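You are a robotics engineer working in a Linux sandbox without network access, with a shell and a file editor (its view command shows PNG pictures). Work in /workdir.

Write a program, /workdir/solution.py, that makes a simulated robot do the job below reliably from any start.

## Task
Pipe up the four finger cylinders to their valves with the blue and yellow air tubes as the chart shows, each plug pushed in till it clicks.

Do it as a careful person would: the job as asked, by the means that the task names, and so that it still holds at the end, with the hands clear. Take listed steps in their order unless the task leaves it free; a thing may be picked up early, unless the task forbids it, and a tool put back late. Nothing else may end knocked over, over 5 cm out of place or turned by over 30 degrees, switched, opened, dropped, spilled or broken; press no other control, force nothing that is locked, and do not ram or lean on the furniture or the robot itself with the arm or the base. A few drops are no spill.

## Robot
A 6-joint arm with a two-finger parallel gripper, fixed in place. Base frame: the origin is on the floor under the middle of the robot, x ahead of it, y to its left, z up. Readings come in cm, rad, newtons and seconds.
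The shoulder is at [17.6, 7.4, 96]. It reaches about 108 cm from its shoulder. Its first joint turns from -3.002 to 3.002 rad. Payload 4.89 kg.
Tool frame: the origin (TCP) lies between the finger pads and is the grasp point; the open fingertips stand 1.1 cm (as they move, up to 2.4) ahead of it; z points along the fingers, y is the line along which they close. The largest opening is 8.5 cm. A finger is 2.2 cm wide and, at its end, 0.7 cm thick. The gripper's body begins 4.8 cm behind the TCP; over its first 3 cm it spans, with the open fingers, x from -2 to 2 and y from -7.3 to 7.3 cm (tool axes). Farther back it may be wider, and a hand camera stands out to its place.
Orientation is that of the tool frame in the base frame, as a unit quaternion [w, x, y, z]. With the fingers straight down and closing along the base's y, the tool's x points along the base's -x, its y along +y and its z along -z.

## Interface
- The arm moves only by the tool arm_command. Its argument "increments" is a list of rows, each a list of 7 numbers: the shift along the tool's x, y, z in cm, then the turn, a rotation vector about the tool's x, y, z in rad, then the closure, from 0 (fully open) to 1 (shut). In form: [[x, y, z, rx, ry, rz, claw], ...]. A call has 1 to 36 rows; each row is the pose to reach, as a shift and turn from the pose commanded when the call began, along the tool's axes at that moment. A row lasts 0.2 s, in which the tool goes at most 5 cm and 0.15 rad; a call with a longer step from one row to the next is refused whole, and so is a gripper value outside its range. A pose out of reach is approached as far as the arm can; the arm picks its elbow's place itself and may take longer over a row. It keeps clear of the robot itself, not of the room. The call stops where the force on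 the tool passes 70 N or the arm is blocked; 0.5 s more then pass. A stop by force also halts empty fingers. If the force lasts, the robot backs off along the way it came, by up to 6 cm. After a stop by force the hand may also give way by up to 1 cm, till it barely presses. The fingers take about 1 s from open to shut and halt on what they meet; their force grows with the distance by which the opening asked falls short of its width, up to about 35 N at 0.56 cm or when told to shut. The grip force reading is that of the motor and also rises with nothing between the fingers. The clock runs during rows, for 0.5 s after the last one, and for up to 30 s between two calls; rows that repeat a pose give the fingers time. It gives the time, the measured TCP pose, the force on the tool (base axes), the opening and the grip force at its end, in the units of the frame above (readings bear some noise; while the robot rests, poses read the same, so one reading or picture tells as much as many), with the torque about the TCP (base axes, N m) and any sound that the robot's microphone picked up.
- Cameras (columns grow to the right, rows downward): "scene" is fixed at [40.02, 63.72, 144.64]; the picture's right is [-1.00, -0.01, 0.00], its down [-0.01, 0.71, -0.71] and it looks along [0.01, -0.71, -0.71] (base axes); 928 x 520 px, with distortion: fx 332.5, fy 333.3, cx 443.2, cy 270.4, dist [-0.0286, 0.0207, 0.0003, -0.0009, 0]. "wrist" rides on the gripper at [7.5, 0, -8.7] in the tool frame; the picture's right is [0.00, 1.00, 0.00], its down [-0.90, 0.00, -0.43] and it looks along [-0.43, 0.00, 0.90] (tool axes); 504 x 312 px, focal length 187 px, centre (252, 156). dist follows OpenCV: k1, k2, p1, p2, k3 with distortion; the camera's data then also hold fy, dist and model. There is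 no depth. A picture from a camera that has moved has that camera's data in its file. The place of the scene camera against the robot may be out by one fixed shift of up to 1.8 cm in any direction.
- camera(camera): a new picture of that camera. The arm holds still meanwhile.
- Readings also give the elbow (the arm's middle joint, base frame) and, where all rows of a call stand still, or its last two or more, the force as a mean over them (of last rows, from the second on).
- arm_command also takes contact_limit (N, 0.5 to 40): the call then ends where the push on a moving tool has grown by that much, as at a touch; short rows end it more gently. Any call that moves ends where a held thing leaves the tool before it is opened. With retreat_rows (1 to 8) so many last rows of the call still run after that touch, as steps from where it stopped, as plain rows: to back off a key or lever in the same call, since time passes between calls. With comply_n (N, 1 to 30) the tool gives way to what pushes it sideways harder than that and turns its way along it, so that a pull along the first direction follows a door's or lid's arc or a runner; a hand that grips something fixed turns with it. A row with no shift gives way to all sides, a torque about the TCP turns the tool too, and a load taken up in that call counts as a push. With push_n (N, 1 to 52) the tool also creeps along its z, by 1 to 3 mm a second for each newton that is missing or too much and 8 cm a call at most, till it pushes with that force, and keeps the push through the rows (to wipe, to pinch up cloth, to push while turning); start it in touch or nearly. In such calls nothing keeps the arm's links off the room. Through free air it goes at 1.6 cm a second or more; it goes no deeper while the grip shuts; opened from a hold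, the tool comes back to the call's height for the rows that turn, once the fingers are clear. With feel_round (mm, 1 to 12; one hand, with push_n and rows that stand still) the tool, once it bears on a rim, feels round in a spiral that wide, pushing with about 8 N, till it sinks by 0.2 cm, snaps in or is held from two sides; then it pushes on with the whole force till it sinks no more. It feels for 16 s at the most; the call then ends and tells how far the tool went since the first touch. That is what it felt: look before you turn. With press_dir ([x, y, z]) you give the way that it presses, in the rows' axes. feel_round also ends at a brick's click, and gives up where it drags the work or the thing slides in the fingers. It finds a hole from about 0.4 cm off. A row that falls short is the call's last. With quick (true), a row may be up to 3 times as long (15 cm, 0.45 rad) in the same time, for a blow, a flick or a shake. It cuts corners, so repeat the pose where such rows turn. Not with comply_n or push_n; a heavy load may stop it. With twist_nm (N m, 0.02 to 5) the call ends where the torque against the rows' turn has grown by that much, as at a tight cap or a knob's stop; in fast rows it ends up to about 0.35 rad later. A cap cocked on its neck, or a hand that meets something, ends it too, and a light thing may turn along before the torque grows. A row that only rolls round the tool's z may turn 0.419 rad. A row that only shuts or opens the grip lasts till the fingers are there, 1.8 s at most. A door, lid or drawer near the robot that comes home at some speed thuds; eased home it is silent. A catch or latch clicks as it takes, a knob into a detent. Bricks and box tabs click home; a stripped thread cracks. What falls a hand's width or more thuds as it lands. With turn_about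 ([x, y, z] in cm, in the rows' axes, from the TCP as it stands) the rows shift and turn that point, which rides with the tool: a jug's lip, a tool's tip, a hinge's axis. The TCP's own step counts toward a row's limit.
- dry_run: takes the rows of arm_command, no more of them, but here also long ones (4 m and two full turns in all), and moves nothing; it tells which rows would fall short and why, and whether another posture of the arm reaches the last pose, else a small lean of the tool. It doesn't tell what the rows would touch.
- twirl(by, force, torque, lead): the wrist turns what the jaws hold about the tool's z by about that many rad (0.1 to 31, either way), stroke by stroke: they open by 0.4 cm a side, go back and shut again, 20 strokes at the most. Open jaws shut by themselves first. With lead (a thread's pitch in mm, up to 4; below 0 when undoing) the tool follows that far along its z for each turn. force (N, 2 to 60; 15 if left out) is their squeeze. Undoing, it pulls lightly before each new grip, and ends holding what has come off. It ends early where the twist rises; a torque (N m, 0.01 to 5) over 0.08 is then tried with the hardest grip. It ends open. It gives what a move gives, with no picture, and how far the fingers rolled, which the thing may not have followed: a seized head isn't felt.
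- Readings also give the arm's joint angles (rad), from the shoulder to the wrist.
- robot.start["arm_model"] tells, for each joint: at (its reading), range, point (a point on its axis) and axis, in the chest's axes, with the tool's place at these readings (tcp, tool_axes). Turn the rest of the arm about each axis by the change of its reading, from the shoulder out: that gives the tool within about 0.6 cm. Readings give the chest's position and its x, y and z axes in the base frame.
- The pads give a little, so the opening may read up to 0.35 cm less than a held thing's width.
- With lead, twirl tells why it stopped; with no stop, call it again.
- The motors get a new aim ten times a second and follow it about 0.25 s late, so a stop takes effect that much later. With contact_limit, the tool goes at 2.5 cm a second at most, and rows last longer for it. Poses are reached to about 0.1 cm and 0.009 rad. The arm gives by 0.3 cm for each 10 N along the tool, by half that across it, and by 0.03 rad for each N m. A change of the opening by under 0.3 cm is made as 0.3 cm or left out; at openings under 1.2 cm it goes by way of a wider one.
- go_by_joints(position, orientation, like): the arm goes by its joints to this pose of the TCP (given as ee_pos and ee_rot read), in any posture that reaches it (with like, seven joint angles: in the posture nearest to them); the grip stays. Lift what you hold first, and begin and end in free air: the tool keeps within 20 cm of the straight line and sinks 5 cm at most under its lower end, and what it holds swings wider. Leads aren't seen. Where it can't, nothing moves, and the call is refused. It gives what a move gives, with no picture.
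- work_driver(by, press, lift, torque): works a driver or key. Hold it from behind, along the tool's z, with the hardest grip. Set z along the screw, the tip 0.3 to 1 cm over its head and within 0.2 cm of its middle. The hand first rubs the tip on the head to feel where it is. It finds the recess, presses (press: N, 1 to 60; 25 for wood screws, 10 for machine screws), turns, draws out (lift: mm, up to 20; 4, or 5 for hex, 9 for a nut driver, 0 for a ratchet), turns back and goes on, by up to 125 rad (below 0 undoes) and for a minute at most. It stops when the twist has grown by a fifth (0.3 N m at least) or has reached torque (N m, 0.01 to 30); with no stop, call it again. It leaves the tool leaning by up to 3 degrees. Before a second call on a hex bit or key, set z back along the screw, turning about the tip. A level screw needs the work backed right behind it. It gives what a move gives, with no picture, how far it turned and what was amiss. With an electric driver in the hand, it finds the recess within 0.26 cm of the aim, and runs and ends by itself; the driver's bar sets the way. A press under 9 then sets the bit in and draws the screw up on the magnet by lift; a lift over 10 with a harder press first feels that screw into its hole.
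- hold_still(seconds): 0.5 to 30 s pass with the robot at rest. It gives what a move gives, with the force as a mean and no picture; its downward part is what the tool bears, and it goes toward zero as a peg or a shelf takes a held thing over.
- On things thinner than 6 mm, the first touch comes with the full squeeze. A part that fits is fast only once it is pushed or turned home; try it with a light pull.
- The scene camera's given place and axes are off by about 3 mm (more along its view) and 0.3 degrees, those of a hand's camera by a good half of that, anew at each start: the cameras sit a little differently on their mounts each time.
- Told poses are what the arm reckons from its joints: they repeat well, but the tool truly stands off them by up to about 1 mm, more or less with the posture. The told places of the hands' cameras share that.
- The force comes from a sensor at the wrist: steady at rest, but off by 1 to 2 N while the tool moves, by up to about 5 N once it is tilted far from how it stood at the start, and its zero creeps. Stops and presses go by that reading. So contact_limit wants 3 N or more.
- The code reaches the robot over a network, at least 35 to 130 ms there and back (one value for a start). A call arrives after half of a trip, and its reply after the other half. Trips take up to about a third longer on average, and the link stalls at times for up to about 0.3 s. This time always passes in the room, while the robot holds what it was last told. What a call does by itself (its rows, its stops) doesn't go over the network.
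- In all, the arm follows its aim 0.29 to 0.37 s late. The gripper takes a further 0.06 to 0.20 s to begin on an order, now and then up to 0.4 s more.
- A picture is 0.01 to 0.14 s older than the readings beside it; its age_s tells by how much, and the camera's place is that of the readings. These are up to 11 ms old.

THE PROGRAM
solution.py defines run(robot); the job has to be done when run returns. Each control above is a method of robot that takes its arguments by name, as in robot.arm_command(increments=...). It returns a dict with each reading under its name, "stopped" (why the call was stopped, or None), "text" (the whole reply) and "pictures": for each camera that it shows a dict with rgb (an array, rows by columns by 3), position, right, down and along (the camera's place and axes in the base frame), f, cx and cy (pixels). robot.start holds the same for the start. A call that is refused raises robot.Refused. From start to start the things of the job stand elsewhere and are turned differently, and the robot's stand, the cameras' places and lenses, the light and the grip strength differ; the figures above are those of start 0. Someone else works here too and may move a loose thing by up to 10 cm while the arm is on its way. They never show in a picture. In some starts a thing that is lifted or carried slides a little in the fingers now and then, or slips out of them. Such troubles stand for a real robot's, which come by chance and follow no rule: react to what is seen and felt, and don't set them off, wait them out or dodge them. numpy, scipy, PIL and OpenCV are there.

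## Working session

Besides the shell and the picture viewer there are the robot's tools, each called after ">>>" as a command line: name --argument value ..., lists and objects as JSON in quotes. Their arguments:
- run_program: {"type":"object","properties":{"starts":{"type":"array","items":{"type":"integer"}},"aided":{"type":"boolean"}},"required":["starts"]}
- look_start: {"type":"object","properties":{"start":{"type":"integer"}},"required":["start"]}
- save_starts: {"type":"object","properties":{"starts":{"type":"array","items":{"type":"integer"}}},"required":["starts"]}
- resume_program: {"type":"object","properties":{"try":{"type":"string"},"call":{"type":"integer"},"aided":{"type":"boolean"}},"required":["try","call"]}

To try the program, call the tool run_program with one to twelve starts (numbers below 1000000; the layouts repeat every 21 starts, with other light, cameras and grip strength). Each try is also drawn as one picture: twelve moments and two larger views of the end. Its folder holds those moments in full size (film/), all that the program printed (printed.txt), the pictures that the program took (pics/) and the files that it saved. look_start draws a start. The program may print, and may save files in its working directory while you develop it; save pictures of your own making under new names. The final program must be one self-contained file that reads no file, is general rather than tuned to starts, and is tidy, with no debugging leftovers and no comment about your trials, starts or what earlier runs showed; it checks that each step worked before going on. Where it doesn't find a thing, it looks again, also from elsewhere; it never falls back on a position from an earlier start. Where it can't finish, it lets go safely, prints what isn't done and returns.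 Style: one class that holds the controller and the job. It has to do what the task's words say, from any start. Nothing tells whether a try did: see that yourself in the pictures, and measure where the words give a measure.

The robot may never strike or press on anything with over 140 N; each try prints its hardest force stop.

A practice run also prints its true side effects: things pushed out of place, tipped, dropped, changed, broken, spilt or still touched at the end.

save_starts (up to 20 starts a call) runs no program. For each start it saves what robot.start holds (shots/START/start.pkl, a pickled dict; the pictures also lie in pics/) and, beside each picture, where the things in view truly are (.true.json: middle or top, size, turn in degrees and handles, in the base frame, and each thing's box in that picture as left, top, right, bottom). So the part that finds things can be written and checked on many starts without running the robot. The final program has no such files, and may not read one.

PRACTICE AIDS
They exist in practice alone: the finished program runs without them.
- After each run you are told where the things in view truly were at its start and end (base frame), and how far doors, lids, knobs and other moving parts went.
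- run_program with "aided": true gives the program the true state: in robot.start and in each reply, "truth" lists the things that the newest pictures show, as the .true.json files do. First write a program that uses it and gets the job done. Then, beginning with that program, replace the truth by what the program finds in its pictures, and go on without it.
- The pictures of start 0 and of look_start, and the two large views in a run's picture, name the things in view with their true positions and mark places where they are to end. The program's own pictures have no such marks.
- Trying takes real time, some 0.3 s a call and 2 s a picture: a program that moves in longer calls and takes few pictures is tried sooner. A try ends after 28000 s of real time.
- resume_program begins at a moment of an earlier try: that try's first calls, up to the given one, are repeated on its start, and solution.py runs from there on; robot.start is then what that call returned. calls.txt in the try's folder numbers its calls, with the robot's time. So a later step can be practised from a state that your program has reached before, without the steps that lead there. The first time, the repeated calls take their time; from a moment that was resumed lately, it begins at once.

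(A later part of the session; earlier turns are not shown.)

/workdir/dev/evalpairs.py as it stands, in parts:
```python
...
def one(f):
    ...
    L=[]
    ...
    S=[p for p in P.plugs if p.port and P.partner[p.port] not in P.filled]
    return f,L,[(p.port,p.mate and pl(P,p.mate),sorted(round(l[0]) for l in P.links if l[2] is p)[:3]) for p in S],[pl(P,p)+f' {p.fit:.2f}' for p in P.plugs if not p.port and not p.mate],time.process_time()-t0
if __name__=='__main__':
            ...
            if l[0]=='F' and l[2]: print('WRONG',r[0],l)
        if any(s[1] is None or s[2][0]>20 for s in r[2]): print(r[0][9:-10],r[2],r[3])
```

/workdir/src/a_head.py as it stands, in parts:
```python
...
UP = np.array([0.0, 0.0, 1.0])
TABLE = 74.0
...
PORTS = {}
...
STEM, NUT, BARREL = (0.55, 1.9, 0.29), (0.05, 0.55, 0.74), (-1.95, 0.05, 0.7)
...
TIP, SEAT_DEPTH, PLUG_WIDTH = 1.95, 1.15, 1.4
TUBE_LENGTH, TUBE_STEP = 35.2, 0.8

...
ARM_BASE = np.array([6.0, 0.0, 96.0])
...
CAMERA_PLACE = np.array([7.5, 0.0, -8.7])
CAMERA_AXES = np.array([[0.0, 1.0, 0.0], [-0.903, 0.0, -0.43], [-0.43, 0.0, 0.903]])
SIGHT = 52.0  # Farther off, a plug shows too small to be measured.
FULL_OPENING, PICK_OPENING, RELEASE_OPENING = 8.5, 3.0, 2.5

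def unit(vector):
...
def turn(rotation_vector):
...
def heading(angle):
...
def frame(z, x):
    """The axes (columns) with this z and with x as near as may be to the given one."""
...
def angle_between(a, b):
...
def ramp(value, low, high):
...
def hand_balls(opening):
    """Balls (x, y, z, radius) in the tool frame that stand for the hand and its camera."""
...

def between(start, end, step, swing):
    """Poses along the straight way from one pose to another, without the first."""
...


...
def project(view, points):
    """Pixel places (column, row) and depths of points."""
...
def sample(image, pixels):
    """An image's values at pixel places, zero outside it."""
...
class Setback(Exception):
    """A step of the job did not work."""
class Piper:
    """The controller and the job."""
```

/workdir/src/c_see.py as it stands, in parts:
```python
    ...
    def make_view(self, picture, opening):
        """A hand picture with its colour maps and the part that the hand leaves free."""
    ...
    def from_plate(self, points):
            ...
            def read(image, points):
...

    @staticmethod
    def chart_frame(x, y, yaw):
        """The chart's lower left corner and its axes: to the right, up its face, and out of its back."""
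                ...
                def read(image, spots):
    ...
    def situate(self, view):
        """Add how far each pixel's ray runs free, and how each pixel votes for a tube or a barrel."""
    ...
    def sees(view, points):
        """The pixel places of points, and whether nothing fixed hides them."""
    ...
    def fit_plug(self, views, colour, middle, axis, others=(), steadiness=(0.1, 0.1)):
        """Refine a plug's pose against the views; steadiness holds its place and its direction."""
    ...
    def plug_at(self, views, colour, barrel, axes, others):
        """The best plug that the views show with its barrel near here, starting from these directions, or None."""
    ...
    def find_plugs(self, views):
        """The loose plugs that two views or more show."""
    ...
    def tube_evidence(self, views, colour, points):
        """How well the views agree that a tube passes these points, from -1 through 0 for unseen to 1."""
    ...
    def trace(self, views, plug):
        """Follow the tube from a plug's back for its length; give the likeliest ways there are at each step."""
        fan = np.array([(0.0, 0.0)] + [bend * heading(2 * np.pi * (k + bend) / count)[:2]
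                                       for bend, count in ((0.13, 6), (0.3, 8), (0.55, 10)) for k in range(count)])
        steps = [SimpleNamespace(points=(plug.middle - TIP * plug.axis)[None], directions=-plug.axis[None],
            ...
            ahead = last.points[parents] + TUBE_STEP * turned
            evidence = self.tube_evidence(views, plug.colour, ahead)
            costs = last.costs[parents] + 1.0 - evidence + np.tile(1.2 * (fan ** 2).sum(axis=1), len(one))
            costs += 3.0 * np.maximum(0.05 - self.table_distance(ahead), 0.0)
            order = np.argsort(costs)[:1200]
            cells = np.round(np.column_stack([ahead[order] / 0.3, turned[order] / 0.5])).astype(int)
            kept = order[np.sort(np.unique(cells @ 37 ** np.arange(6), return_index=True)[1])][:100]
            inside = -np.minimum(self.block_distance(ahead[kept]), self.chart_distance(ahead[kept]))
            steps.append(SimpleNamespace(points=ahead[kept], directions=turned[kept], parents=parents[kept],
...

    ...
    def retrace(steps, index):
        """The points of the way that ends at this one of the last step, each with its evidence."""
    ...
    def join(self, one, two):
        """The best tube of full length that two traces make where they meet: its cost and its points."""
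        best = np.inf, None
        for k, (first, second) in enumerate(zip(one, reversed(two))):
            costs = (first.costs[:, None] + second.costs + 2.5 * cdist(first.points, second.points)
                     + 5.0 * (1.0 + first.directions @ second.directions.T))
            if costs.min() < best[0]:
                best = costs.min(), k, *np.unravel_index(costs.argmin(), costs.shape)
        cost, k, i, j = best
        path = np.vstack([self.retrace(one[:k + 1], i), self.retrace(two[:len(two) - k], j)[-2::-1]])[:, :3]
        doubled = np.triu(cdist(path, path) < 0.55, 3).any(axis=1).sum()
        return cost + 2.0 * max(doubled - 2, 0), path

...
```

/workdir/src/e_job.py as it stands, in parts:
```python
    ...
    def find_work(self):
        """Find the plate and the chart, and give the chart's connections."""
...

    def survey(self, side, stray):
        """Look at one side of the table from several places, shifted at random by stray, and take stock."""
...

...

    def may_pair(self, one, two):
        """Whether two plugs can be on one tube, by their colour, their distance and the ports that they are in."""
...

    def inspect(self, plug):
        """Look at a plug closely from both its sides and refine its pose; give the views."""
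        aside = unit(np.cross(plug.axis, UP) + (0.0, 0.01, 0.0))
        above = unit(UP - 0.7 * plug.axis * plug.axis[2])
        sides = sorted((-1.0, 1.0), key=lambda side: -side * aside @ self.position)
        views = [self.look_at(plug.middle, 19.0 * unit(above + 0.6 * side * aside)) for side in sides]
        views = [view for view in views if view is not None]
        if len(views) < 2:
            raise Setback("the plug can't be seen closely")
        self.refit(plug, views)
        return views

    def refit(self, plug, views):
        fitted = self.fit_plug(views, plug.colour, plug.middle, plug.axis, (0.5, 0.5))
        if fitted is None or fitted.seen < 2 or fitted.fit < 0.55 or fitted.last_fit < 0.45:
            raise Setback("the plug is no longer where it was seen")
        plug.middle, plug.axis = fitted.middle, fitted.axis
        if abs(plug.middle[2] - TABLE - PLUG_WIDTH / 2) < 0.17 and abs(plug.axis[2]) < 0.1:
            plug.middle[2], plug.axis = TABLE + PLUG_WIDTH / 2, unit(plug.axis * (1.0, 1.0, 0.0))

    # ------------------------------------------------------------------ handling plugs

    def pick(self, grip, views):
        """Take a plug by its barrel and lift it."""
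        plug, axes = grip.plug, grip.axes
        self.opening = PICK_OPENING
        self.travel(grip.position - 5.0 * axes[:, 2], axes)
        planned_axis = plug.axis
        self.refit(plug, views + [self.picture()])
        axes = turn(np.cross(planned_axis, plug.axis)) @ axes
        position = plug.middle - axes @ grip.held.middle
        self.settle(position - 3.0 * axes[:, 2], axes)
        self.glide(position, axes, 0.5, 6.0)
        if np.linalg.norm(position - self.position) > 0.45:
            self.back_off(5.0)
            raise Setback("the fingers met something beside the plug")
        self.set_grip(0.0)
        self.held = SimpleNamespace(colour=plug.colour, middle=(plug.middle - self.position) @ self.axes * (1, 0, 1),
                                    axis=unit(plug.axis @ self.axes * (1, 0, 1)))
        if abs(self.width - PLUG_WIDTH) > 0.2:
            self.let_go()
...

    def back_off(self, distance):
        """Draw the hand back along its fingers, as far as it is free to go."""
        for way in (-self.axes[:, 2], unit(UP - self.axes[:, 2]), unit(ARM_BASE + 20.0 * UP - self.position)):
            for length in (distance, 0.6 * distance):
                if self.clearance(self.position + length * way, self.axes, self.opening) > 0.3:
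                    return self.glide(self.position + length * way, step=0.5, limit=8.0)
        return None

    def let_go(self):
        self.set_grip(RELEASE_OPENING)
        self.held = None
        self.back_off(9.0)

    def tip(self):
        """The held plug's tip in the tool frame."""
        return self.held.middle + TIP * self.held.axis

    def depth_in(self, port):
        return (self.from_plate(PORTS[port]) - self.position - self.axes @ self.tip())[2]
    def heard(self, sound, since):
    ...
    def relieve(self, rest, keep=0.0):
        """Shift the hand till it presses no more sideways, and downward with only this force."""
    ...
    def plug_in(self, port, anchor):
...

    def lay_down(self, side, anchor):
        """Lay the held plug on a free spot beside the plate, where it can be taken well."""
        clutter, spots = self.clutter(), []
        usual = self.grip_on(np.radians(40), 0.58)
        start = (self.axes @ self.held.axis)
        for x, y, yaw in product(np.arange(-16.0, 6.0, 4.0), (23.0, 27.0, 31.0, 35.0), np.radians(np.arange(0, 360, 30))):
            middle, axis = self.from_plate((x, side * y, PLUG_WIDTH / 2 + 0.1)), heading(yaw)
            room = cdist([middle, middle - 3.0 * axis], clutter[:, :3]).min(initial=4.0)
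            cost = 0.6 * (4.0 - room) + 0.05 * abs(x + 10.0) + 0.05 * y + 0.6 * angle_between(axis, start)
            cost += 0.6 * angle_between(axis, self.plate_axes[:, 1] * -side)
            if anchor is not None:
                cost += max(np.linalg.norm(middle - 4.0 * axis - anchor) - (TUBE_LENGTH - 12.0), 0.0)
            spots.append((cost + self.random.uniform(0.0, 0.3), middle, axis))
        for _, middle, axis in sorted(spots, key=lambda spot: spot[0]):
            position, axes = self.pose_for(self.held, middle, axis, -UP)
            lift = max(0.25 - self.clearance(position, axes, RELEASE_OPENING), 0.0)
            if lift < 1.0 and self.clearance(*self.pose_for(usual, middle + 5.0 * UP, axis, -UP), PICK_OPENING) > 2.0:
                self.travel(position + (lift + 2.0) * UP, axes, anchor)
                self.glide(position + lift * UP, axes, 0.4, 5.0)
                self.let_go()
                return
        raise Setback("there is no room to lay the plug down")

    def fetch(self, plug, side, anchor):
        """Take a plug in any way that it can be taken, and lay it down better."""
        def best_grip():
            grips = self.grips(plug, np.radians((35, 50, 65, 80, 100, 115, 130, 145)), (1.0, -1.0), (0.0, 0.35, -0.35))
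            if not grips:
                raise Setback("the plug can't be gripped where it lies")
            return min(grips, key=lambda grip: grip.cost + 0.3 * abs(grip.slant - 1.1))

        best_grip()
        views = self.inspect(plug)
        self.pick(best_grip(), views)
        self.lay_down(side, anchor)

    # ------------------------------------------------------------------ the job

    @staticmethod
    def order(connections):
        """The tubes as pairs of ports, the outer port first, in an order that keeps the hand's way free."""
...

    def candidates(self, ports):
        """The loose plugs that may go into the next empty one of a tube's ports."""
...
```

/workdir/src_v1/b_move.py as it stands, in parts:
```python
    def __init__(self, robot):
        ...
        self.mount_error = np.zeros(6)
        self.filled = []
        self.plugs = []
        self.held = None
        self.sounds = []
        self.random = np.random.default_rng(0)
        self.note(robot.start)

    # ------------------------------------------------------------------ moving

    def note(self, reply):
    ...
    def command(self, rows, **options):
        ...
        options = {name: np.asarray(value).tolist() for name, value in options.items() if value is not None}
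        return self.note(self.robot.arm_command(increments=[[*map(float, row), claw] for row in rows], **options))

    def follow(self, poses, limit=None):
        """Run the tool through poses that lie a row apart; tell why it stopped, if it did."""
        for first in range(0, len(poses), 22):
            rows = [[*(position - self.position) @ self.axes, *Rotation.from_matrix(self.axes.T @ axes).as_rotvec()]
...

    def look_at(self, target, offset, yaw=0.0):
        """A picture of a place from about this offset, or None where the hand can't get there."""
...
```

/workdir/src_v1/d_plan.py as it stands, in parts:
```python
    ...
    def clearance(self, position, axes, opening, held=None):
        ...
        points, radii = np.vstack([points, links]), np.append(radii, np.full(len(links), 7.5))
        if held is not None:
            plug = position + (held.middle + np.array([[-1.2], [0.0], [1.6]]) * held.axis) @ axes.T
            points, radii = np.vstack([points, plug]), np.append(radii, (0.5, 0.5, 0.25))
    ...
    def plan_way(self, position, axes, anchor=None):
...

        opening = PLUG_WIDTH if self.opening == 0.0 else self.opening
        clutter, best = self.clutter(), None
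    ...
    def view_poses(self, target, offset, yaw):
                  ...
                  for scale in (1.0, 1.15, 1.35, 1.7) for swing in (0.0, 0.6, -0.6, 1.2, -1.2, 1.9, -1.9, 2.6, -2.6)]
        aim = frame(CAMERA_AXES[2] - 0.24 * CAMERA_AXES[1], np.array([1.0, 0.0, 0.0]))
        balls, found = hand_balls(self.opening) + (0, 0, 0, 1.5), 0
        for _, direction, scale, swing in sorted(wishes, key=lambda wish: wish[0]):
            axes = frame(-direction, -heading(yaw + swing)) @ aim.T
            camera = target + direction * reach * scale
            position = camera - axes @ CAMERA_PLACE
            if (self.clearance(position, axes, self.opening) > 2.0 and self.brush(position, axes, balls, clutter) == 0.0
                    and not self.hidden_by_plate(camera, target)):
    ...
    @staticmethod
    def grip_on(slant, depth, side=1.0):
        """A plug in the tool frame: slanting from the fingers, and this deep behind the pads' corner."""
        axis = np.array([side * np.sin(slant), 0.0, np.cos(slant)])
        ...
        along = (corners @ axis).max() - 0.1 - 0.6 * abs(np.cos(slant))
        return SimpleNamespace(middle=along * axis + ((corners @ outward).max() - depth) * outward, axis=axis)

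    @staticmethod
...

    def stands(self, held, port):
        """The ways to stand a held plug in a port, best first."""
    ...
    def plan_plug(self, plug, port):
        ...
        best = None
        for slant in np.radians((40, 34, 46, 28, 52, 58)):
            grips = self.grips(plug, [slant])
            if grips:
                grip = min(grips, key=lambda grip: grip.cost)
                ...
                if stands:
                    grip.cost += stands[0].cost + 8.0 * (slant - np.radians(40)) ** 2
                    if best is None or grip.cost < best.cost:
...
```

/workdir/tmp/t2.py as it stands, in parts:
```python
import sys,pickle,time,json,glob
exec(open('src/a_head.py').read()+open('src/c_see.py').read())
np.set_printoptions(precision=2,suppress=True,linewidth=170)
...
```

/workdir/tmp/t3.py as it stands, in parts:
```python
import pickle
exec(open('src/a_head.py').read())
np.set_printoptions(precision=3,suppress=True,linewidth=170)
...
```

```bash
cd /workdir; python3 - <<'E'
def rep(a,b):
    global s
    assert s.count(a)==1,(s.count(a),a)
    s=s.replace(a,b)
s=open('src/a_head.py').read()
rep("TUBE_LENGTH, TUBE_STEP = 35.2, 0.8","TUBE_LENGTH, TUBE_WIDTH, TUBE_STEP = 35.2, 0.4, 0.8\nARCH_HEIGHT = 21.0")
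rep("FULL_OPENING, PICK","AIM = np.array([[0.977, 0.0, -0.207], [0.0, 1.0, 0.0], [0.207, 0.0, 0.977]])\nFULL_OPENING, PICK")
s=s.replace("AIM = np.array([[0.977, 0.0, -0.207], [0.0, 1.0, 0.0], [0.207, 0.0, 0.977]])\n","")
rep('''def between(''','''def aimed(camera, direction, yaw, above):
    """The tool pose that has the camera here and this direction so far above the middle of its picture."""
    axes = frame(direction, -heading(yaw)) @ frame(CAMERA_AXES[2] - above * CAMERA_AXES[1], np.array([1.0, 0.0, 0.0])).T
    return camera - axes @ CAMERA_PLACE, axes


def between(''')
open('src/a_head.py','w').write(s)

s=open('src/b_move.py').read()
rep("        self.filled = []\n","        self.partner = {}\n        self.filled = []\n")
rep("        self.note(robot.start)\n","        self.note(robot.start)\n        self.open_view = self.make_view(robot.start[\"pictures\"][\"wrist\"], FULL_OPENING)\n")
rep('''        return self.note(self.robot.arm_command(increments=[[*map(float, row), claw] for row in rows], **options))
''','''        try:
            return self.note(self.robot.arm_command(increments=[[*map(float, row), claw] for row in rows], **options))
        except self.robot.Refused as refusal:
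            raise Setback(f"a move was refused: {refusal}") from refusal
''')
rep('''    def look_at(self''','''    def back_off(self, distance):
        """Draw the hand back along its fingers, as far as it is free to go."""
        for way in (-self.axes[:, 2], unit(UP - self.axes[:, 2]), unit(ARM_BASE + 20.0 * UP - self.position)):
            for length in (distance, 0.6 * distance):
                if self.clearance(self.position + length * way, self.axes, self.opening) > 0.3:
                    self.glide(self.position + length * way, step=0.5, limit=8.0)
                    return

    def rise(self):
        """Lift the hand over the height of the tubes' arches."""
        lift = TABLE + ARCH_HEIGHT + 1.0 - self.position[2]
        for inward in (0.0, 6.0, 12.0, 18.0):
            position = self.position + lift * UP - inward * unit((self.position - ARM_BASE) * (1, 1, 0))
            if lift > 1.0 and self.clearance(position, self.axes, self.opening) > 2.0:
                self.travel(position, self.axes)
                return

    def look_at(self''')
open('src/b_move.py','w').write(s)

s=open('src/c_see.py').read()
rep("((0.13, 6), (0.3, 8), (0.55, 10))","((0.13, 6), (0.3, 8), (0.55, 10), (0.85, 10))")
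rep("np.tile(1.2 * (fan ** 2).sum(axis=1), len(one))","np.tile(0.9 * (fan ** 2).sum(axis=1), len(one))")
rep('''            evidence = self.tube_evidence(views, plug.colour, ahead)
            costs = last''','''            evidence = self.tube_evidence(views, plug.colour, ahead) if len(steps) > 1 else (turned @ -plug.axis) ** 9
            costs = last''')
rep('''            order = np.argsort(costs)[:1200]
            cells = np.round(np.column_stack([ahead[order] / 0.3, turned[order] / 0.5])).astype(int)
            kept = order[np.sort(np.unique(cells @ 37 ** np.arange(6), return_index=True)[1])][:100]
''','''            order, kept = np.argsort(costs), []
            for size, spread in ((0.3, 0.5), (0.9, 1.2)):
                cells = np.round(np.column_stack([ahead[order] / size, turned[order] / spread])).astype(int)
                kept = np.union1d(kept, order[np.sort(np.unique(cells @ 37 ** np.arange(6), return_index=True)[1])][:50])
            kept = kept.astype(int)
''')
rep('''        best = np.inf, None
        for k, (first, second) in enumerate(zip(one, reversed(two))):
            costs = (first.costs[:, None] + second.costs + 2.5 * cdist(first.points, second.points)
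                     + 5.0 * (1.0 + first.directions @ second.directions.T))
            if costs.min() < best[0]:
                best = costs.min(), k, *np.unravel_index(costs.argmin(), costs.shape)
        cost, k, i, j = best
        path = np.vstack([self.retrace(one[:k + 1], i), self.retrace(two[:len(two) - k], j)[-2::-1]])[:, :3]
''','''        best = (np.inf,)
        for short in (0, 2, 4, 6, 8, 10, 12, 14):
            for k in range(1, len(one) - short - 1, 2):
                first, second = one[k], two[-1 - k - short]
                costs = (first.costs[:, None] + second.costs + 2.5 * cdist(first.points, second.points)
                         + 5.0 * (1.0 + first.directions @ second.directions.T) + 1.5 * short)
                best = min(best, (costs.min(), k, len(two) - k - short, *np.unravel_index(costs.argmin(), costs.shape)))
        cost, k, rest, i, j = best
        path = np.vstack([self.retrace(one[:k + 1], i), self.retrace(two[:rest], j)[-2::-1]])[:, :3]
''')
rep('''    @staticmethod
    def overlap''','''    def rest_on_table(self, plug, tolerance):
        """Set a plug that is about on the table exactly on it, and level where it is about level."""
        level = np.hypot(*plug.axis[:2])
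        lowest = min(plug.middle[2] + along * plug.axis[2] - radius * level for along, radius in (STEM[1:], (0.55, 0.7), BARREL[::2]))
        if abs(lowest - TABLE + 0.1) < 0.35 and self.table_distance(plug.middle[None] - UP * 3.0)[0] < 0.0:
            if abs(plug.axis[2]) < tolerance:
                plug.middle[2], plug.axis = TABLE + PLUG_WIDTH / 2, unit(plug.axis * (1.0, 1.0, 0.0))
            else:
                plug.middle[2] += max(TABLE - lowest, 0.0)

    @staticmethod
    def overlap''')
open('src/c_see.py','w').write(s)

s=open('src/d_plan.py').read()
rep('''        aim = frame(CAMERA_AXES[2] - 0.24 * CAMERA_AXES[1], np.array([1.0, 0.0, 0.0]))
''','')
rep('''            axes = frame(-direction, -heading(yaw + swing)) @ aim.T
            camera = target + direction * reach * scale
            position = camera - axes @ CAMERA_PLACE
''','''            camera = target + direction * reach * scale
            position, axes = aimed(camera, -direction, yaw + swing, 0.24)
''')
rep('''        if held is not None:
''','''        if held is not None and held.width == PLUG_WIDTH:
''')
rep("opening = PLUG_WIDTH if self.opening == 0.0 else self.opening","opening = self.held.width if self.held else self.opening")
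rep('''        return SimpleNamespace(middle=along * axis + ((corners @ outward).max() - depth) * outward, axis=axis)
''','''        if width == TUBE_WIDTH:
            along = corners[(corners @ outward).argmax()] @ axis
        return SimpleNamespace(middle=along * axis + ((corners @ outward).max() - depth) * outward, axis=axis, width=width)
''')
rep('''    def grip_on(slant, depth, side=1.0):
        """A plug in the tool frame:''','''    def grip_on(slant, depth, side=1.0, width=PLUG_WIDTH):
        """A plug or tube in the tool frame:''')
rep('''    def stands(self''','''    def pinches(self, plug):
        """The ways to pinch a plug's tube, with what each costs."""
        tube = np.vstack([plug.tube, plug.mate.tube[::-1]]) if plug.mate else plug.tube
        balls = np.vstack([hand_balls(RELEASE_OPENING), [(0.0, y, 1.3, 0.9) for y in (-0.7, 0.7)]])
        pinches = []
        for k in range(3, min(len(tube) - 2, 12 if plug.mate and plug.mate.port else 26), 2):
            point, clutter = tube[k], self.clutter(tube[max(k - 4, 0):k + 5])
            lying = point[2] < TABLE + 0.6
            if lying:
                point = np.array([*point[:2], TABLE + 0.5])
            for slant, skew, roll in product(np.radians((30, 45, 65, 90, 115, 135, 150)), (0.0, 0.4, -0.4),
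                                             (0.0,) if lying else (0.0, 0.6, -0.6)):
                axis = turn(skew * UP) @ unit((tube[k + 1] - tube[k - 1]) * (1.0, 1.0, not lying))
                toward = turn(roll * axis) @ frame(axis, (0.01, 0.0, -1.0))[:, 0]
                for side in (1.0, -1.0):
                    held = self.grip_on(slant, 0.2 if lying else 0.55, side, TUBE_WIDTH)
                    position, axes = self.pose_for(held, point, axis, toward)
                    if axes[2, 2] < -0.4 and all(self.clearance(position + shift, axes, RELEASE_OPENING) > 0.2
                                                 for shift in (0.0, 2.0 * UP, 2.0 * UP - 4.0 * axes[:, 2])):
                        cost = 0.5 * self.brush(position, axes, balls, clutter) + 2.0 * abs(skew) + abs(roll) + 0.02 * k
                        pinches.append(SimpleNamespace(position=position, axes=axes, held=held, plug=plug, lying=lying,
                                                       cost=cost + 1.0 + axes[2, 2]))
        return pinches

    def stands(self''')
rep('''        for slant in np.radians((40, 34, 46, 28, 52, 58)):
            grips = self.grips(plug, [slant])
''','''        for slant in np.radians((40, 34, 46, 28, 52, 58, 64, 70)):
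            awkwardness = 8.0 * (slant - np.radians(40)) ** 2
            grips = self.grips(plug, [slant]) if best is None or awkwardness < best.cost else []
''')
rep("grip.cost += stands[0].cost + 8.0 * (slant - np.radians(40)) ** 2","grip.cost += stands[0].cost + awkwardness")
open('src/d_plan.py','w').write(s)

s=open('src/e_job.py').read()
a=s.index('    def survey('); b=s.index('    def may_pair')
s=s[:a]+'''    def explore(self, views, points, count):
        """Add pictures to the views, each from where it shows most that they leave open about these points."""
        def sight(view, visible):
            offsets = points - view.position
            return unit(offsets), visible * np.minimum(1000.0 / (offsets ** 2).sum(axis=1), 1.0)

        self.rise()
        self.opening = FULL_OPENING
        poses, sights = [], []
        for _ in range(900):
            target = points[self.random.integers(len(points), size=5)].mean(axis=0)
            direction = unit(self.random.uniform(-0.8, 0.8, 3) * (1, 1, 0) - UP)
            camera = target - self.random.uniform(26.0, 42.0) * direction
            position, axes = aimed(camera, direction, self.random.uniform(-1.8, 1.8), 0.15)
            if position[2] > TABLE + ARCH_HEIGHT and axes[2, 2] < -0.6 and self.clearance(position, axes, FULL_OPENING) > 3.0:
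                view = SimpleNamespace(position=camera, axes=CAMERA_AXES @ axes.T, focal=self.open_view.focal, centre=self.open_view.centre)
                poses.append((position, axes))
                sights.append(sight(view, sample(self.open_view.free, project(view, points)[0])))
        if not poses:
            return
        directions, gains = map(np.array, zip(*sights))
        known, wanted = 0, len(views) + count
        for _ in range(2 * count):
            for view in views[known:]:
                direction, shown = sight(view, self.sees(view, points)[1])
                gains *= 1.0 - shown * (0.35 + 0.6 * np.exp(15.0 * ((directions * direction).sum(axis=-1) - 1.0)))
            known = len(views)
            efforts = [np.linalg.norm(position - self.position) / 20.0 + np.linalg.norm(axes - self.axes) for position, axes in poses]
            best = np.argmax(gains.sum(axis=1) / (6.0 + np.array(efforts)))
            gains[best] = 0.0
            try:
                self.travel(*poses[best])
            except Setback:
                continue
            views.append(self.situate(self.picture()))
            if len(views) == wanted:
                return

    def zone(self, side):
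        """Points that stand for one side of the table and the room over the plate."""
        table = product(np.arange(-21, 22, 6), (19, 23, 27, 32, 38, 45), (0.7,))
        over = product(np.arange(-15, 20, 6), (-10, -3, 3, 8, 13), (5.0, 13.0))
        return self.from_plate(np.array([*table, *over]) * (1, side, 1))

    def follow_tube(self, views, plug):
        """Trace a plug's tube, and note it as far as the views bear it out."""
        plug.steps, plug.mate, plug.margin = self.trace(views, plug), None, 0.0
        path = self.retrace(plug.steps, plug.steps[-1].costs.argmin())
        lost = np.nonzero(ndimage.uniform_filter1d(path[:, 3], 7) < 0.25)[0]
        plug.tube = path[:max(lost[0], 2) if len(lost) else None, :3]

    def take_stock(self, views):
        """Find the loose plugs, follow each tube, and pair the plugs that share one."""
        plugs = [self.seated_plug(port) for port in self.filled] + self.find_plugs(views)
        for plug in plugs:
            self.follow_tube(views, plug)
        self.pair(plugs)
        for plug in [plug for plug in plugs if plug.margin < 10.0 and plug.fit > 0.7 and len(plug.tube) == len(plug.steps)]:
            axis = unit(plug.tube[-1] - plug.tube[-4])
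            barrel = plug.tube[-1] + 1.1 * axis
            rivals = [other for other in plugs if other.port is None and other.margin < 10.0 and other is not plug
                      and other.colour == plug.colour and np.linalg.norm(other.middle - barrel) < 2.5]
            others = [other for other in plugs if not any(other is rival for rival in rivals)]
            found = self.plug_at(views, plug.colour, barrel, [axis], others)
            if found:
                self.follow_tube(views, found)
                plugs = others + [found]
                self.pair(plugs)
        self.plugs = [plug for plug in plugs if plug.mate or (plug.fit > 0.7 and (plug.port or plug.seen > 2))]
        for plug in self.plugs:
            if plug.mate:
                plug.tube = plug.half
            if plug.port is None:
                self.rest_on_table(plug, 0.17)

    def seated_plug(self, port):
        return SimpleNamespace(colour=port[1], port=port, axis=-UP, fit=1.0,
                               middle=self.from_plate(PORTS[port]) + (TIP - SEAT_DEPTH) * UP)

    def pair(self, plugs):
        """Pair the plugs in the way that explains most, and tell each by how much its mate beats any other choice."""
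        links = {(i, j): self.join(plugs[i].steps, plugs[j].steps) for i, j in combinations(range(len(plugs)), 2)
                 if self.may_pair(plugs[i], plugs[j])}
        self.links = [(*link, plugs[i], plugs[j]) for (i, j), link in links.items()]

        @lru_cache(maxsize=None)
        def cheapest(rest, banned=None):
            if not rest:
                return 0.0, ()
            cost, pairs = cheapest(rest[1:], banned)
            options = [(cost + 40.0 * ramp(plugs[rest[0]].fit, 0.52, 0.78) - 10.0, pairs)]
            for pair in ((rest[0], other) for other in rest[1:]):
                if pair in links and pair != banned and links[pair][0] < 60.0:
                    cost, pairs = cheapest(tuple(k for k in rest if k not in pair), banned)
                    options.append((cost + links[pair][0], (pair, *pairs)))
            return min(options)

        for plug in plugs:
            plug.mate, plug.margin = None, 0.0
        for colour in ("blue", "yellow"):
            members = tuple(k for k, plug in enumerate(plugs) if plug.colour == colour)
            total, pairs = cheapest(members)
            for i, j in pairs:
                path = links[i, j][1]
                plugs[i].mate, plugs[j].mate = plugs[j], plugs[i]
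                plugs[i].half, plugs[j].half = path[:len(path) // 2 + 1], path[:len(path) // 2:-1]
                plugs[i].margin = plugs[j].margin = cheapest(members, (i, j))[0] - total

'''+s[b:]
a=s.index('    def inspect('); b=s.index('    def tip(')
s=s[:a]+'''    def inspect(self, plug):
        """Look at a plug closely from both its sides and refine its pose; give the views."""
        self.opening = PICK_OPENING
        aside = unit(np.cross(plug.axis, UP) + (0.0, 0.01, 0.0))
        above = unit(UP - 0.7 * plug.axis * plug.axis[2])
        sides = sorted((-1.0, 1.0), key=lambda side: -side * aside @ self.position)
        views = [self.look_at(plug.middle, 19.0 * unit(above + 0.6 * side * aside)) for side in sides]
        views = [self.situate(view) for view in views if view is not None]
        if len(views) < 2:
            raise Setback("the plug can't be seen closely")
        self.refit(plug, views)
        return views

    def refit(self, plug, views):
        """Refine a plug's pose, and make sure that the newest view still shows it."""
        others = [other for other in self.plugs if other is not plug and other.port is None]
        fitted = self.fit_plug(views, plug.colour, plug.middle, plug.axis, others, (0.5, 0.5))
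        if fitted is None or fitted.seen < 2 or fitted.fit < 0.62 or fitted.last_fit < 0.5:
            raise Setback("the plug is no longer where it was seen")
        plug.middle, plug.axis = fitted.middle, fitted.axis
        self.rest_on_table(plug, 0.08)

    def check_ports(self):
        """Look at the filled ports, and keep those whose plug stands fully in."""
        plugs = [self.seated_plug(port) for port in self.filled]
        self.filled, self.checked, views = [], len(self.sounds), []
        for _ in range(3):
            if plugs:
                self.explore(views, np.array([plug.middle for plug in plugs]), 3)
            for plug in plugs:
                fitted = self.fit_plug(views, plug.colour, plug.middle, plug.axis, (), (0.5, 8.0))
                plug.seated = fitted and fitted.seen > 1 and fitted.fit > 0.5 and np.linalg.norm(fitted.middle - plug.middle) < 0.45
            self.filled += [plug.port for plug in plugs if plug.seated]
            plugs = [plug for plug in plugs if not plug.seated]

    # ------------------------------------------------------------------ handling plugs

    def pick(self, grip, views):
        """Take a plug by its barrel and lift it."""
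        plug, axes = grip.plug, grip.axes
        self.travel(grip.position - 5.0 * axes[:, 2], axes)
        planned_axis = plug.axis
        self.refit(plug, views + [self.situate(self.picture())])
        axes = turn(np.cross(planned_axis, plug.axis)) @ axes
        position = plug.middle - axes @ grip.held.middle
        self.settle(position - 3.0 * axes[:, 2], axes)
        self.glide(position, axes, 0.5, 6.0)
        if np.linalg.norm(position - self.position) > 0.45:
            raise Setback("the fingers met something beside the plug")
        self.set_grip(0.0)
        if abs(self.width - PLUG_WIDTH) > 0.2:
            raise Setback("the fingers did not close on the plug's barrel")
        self.take(plug, SimpleNamespace(colour=plug.colour, middle=(plug.middle - self.position) @ self.axes * (1, 0, 1),
                                        axis=unit(plug.axis @ self.axes * (1, 0, 1)), width=PLUG_WIDTH))
        self.check_hold()
        self.glide(self.position + 1.5 * unit(UP - self.axes[:, 2]), step=0.5, limit=10.0)

    def pinch(self, grip):
        """Take a tube between the fingertips, feeling for the table where it lies on it, and lift it."""
        self.opening = RELEASE_OPENING
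        self.travel(grip.position + 2.0 * UP - 4.0 * grip.axes[:, 2], grip.axes)
        self.glide(grip.position + 1.0 * UP, grip.axes, 1.0, 6.0)
        rest = self.force
        self.glide(grip.position - 0.9 * grip.lying * UP, grip.axes, 0.15, 3.0)
        if np.linalg.norm(grip.position - self.position) > 0.9:
            raise Setback("the fingers met something beside the tube")
        self.relieve(rest, 1.0)
        self.set_grip(0.0)
        if not 0.1 < self.width < 1.0:
            raise Setback("the fingers did not close on the tube")
        self.take(grip.plug, grip.held)
        self.glide(self.position + 1.5 * UP, step=0.5, limit=10.0)

    def take(self, plug, held):
        self.held = held
        self.plugs = [other for other in self.plugs if other is not plug and other is not plug.mate]

    def check_hold(self):
        """Make sure that the plug is in the fingers, and see how it sits there."""
        if abs(self.width - PLUG_WIDTH) > 0.2:
            raise Setback("the plug has left the fingers")
        view = self.picture()
        view.range = np.full(view.free.shape, 500.0)
        return self.fit_plug([view], self.held.colour, self.position + self.axes @ self.held.middle,
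                             self.axes @ self.held.axis, (), (8.0, 15.0))

    def let_go(self):
        self.set_grip(RELEASE_OPENING)
        self.held = None
        self.back_off(9.0)

'''+s[b:]
a=s.index('    def lay_down('); b=s.index('    # ------------------------------------------------------------------ the job')
s=s[:a]+'''    def lay_down(self, side, anchor):
        """Lay what the hand holds on a free spot beside the plate, where its plug can be taken well."""
        clutter, spots = self.clutter(), []
        usual = self.grip_on(np.radians(45), 0.58)
        start = self.axes @ self.held.axis
        for x, y, yaw in product(np.arange(-16.0, 10.0, 4.0), (23.0, 27.0, 31.0, 35.0), np.radians(np.arange(0, 360, 20))):
            middle, axis = self.from_plate((x, side * y, self.held.width / 2 + 0.2)), heading(yaw)
            room = cdist([middle, middle - 3.0 * axis], clutter[:, :3]).min(initial=4.0)
            cost = 0.6 * (4.0 - room) + 0.05 * abs(x + 12.0) + 0.05 * abs(y - 28.0) + 0.8 * angle_between(axis, start)
            if anchor is not None:
                cost += max(np.linalg.norm(middle - anchor) - (TUBE_LENGTH - 10.0), 0.0)
            spots.append((cost + self.random.uniform(0.0, 0.3), middle, axis))
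        for _, middle, axis in sorted(spots, key=lambda spot: spot[0]):
            position, axes = self.pose_for(self.held, middle, axis, -UP)
            lift = max(0.25 - self.clearance(position, axes, RELEASE_OPENING), 0.0)
            handy = self.held.width == TUBE_WIDTH or self.clearance(*self.pose_for(usual, middle + 3.0 * UP, axis, -UP), PICK_OPENING) > 2.5
            if lift < 1.0 and handy and self.plan_way(position + (lift + 2.0) * UP, axes, anchor):
                self.travel(position + (lift + 2.0) * UP, axes, anchor)
                self.glide(position + lift * UP, axes, 0.4, 5.0)
                self.let_go()
                return
        raise Setback("there is no room to lay the plug down")

    def fetch(self, plugs, side, anchor):
        """Take one of these plugs, or its tube, in any way that it can be taken, and lay it down better."""
        def grips(plug):
            return self.grips(plug, np.radians((35, 50, 65, 80, 100, 115, 130, 145)), (1.0, -1.0))

        def best(options):
            if not options:
                raise Setback("neither the plug nor its tube can be gripped")
            return min(options, key=lambda grip: grip.cost + self.random.uniform(0.0, 0.6))

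        plug = min(plugs, key=lambda plug: np.linalg.norm(plug.middle - ARM_BASE) + self.random.uniform(0.0, 6.0))
        grip = best(grips(plug) + self.pinches(plug))
        if grip.held.width == TUBE_WIDTH:
            self.pinch(grip)
        else:
            views = self.inspect(plug)
            self.pick(best(grips(plug)), views)
        self.lay_down(side, anchor)

'''+s[b:]
a=s.index('    def candidates(')
s=s[:a]+'''    def search(self, ports, side):
        """Look till there are loose plugs that may go into the next empty one of a tube's ports; give them."""
        views, points = [], self.zone(side)
        for count, margin in ((6, 12.0), (3, 10.0), (3, 5.0), (5, 0.0)):
            self.explore(views, points, count)
            self.take_stock(views)
            loose = [plug for plug in self.plugs if plug.port is None and plug.colour == ports[0][1]]
            if any(port in self.filled for port in ports):
                plugs = [plug for plug in loose if plug.mate and plug.mate.port in ports and plug.margin > margin]
            else:
                plugs = [plug for plug in loose if plug.mate and plug.mate.port is None and plug.fit > 0.65]
            if plugs:
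                return plugs
            doubts = [plug.tube for plug in self.plugs if plug.colour == ports[0][1] and plug.margin < 12.0
                      and (plug.port is None or plug.port in ports)]
            points = np.vstack([self.zone(side), self.zone(-side)])
            if doubts and margin > 5.0:
                points = self.random.choice(np.vstack(doubts), 100) + self.random.uniform(-4.0, 4.0, (100, 3)) * (1, 1, 0)
        raise Setback("no plug for it is in sight")

    def advance(self, ports):
        """Take one step towards having a tube in these two ports."""
        port = next(port for port in ports if port not in self.filled)
        side, mouth = np.sign(sum(PORTS[port][1] for port in ports)) or 1.0, self.from_plate(PORTS[port])
        anchor = next((self.from_plate(PORTS[other]) + 4.0 * UP for other in ports if other in self.filled), None)
        plugs = self.search(ports, side)
        grips = [grip for grip in (self.plan_plug(plug, port) for plug in plugs) if grip]
        grip = min(grips, key=lambda grip: grip.cost + 0.15 * np.linalg.norm(grip.plug.middle - mouth), default=None)
        if grip:
            plugs = [grip.plug]
            views = self.inspect(grip.plug)
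            grip = self.plan_plug(grip.plug, port)
        try:
            if grip:
                self.pick(grip, views)
                self.plug_in(port, anchor)
            else:
                self.fetch(plugs, side, anchor)
        finally:
            self.free_hand(side, anchor)

    def free_hand(self, side, anchor):
        """Leave the hand empty and clear of the work."""
        try:
            if self.held and self.width > 0.1:
                self.lay_down(side, anchor)
        finally:
            if self.opening != RELEASE_OPENING:
                self.let_go()

    def pipe(self, ports):
        """Put a tube into two ports, trying again after setbacks."""
        for _ in range(8):
            if all(port in self.filled for port in ports):
                return
            try:
                self.advance(ports)
                if self.heard("pop", self.checked):
                    self.check_ports()
            except Setback as setback:
                self.report(ports, setback)

    @staticmethod
    def report(ports, setback):
        print(f"{ports[0][1]} tube {ports[0][0]} to {ports[1][0]}: {setback}")

    def run(self):
        try:
            tubes = self.order(self.find_work())
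        except Setback as setback:
            print(f"No tube is in: {setback}")
            return
        self.partner = {port: other for ports in tubes for port, other in permutations(ports)}
        for _ in range(3):
            for ports in tubes:
                self.pipe(ports)
            self.check_ports()
            if len(self.filled) == len(PORTS):
                return
        for ports in tubes:
            if not all(port in self.filled for port in ports):
                self.report(ports, "not done")


def run(robot):
    Piper(robot).run()
'''
open('src/e_job.py','w').write(s)
s=open('src/b_move.py').read()
rep("        self.sounds = []\n","        self.sounds, self.checked = [], 0\n")
open('src/b_move.py','w').write(s)
E
grep -n "def back_off" src/*.py; export OMP_NUM_THREADS=1 OPENBLAS_NUM_THREADS=1; sed -i 's/if any(s\[1\] is None or s\[2\]\[0\]>20 for s in r\[2\])/if any(s[1] is None or s[3]<12 for s in r[2])/; s/if l\[2\] is p)\[:3\])/if l[2] is p)[:3],round(p.margin))/' dev/evalpairs.py; time python3 dev/evalpairs.py 'runs/010_*/*stock*' 1
```

```text
src/b_move.py:70:    def back_off(self, distance):
time 4.328496528425743
T loose 170 [ 2.87  2.97  3.1   3.71  4.66  8.46 16.23 20.13 21.56]
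T half 50 [ 5.67  6.36  8.45 11.64 13.5  20.44 31.93 33.95 33.97]
T done 99 [ 7.05  7.23  8.48 10.51 13.5  25.16 41.12 45.62 48.76]
F loose 530 [  8.25   9.24  15.37  32.52  42.28  54.08  75.22  91.32 113.5 ]
F half 189 [ 14.6   20.75  29.15  37.23  52.36  59.11 100.98 136.78 153.74]
start11/d_0397 [(('A', 'yellow'), None, [], 0)] []
start11/d_0431 [(('A', 'yellow'), None, [66, 96], 0), (('4', 'yellow'), 'y[-10.7 -21.4   1. ]y-131p-24', [10, 15, 49], 41)] []
start11/d_0441 [(('A', 'yellow'), None, [86, 109, 149], 0), (('4', 'yellow'), 'y[-10.6 -21.4   1. ]y-134p-23', [11, 22, 37], 37)] []
WRONG runs/010_start14/d_0232_stock.pkl ('F', np.float64(26.027279071420608), True, True, False, 1.0, np.float64(0.841746359234049), ('A', 'yellow'), 'y[-4.5 23.3  1.3]y-12p21')
start14/d_0256 [(('A', 'yellow'), None, [43, 54, 70], 0)] ['y[-4.5 23.3  1.5]y-12p23 0.84']
WRONG runs/010_start14/d_0302_stock.pkl ('F', np.float64(34.70387208488364), True, True, False, 1.0, np.float64(0.8292024568489357), ('A', 'yellow'), 'y[-4.4 23.3  1.3]y-11p20')
real	3m47.555s
user	7m29.277s
sys	0m1.816s
```

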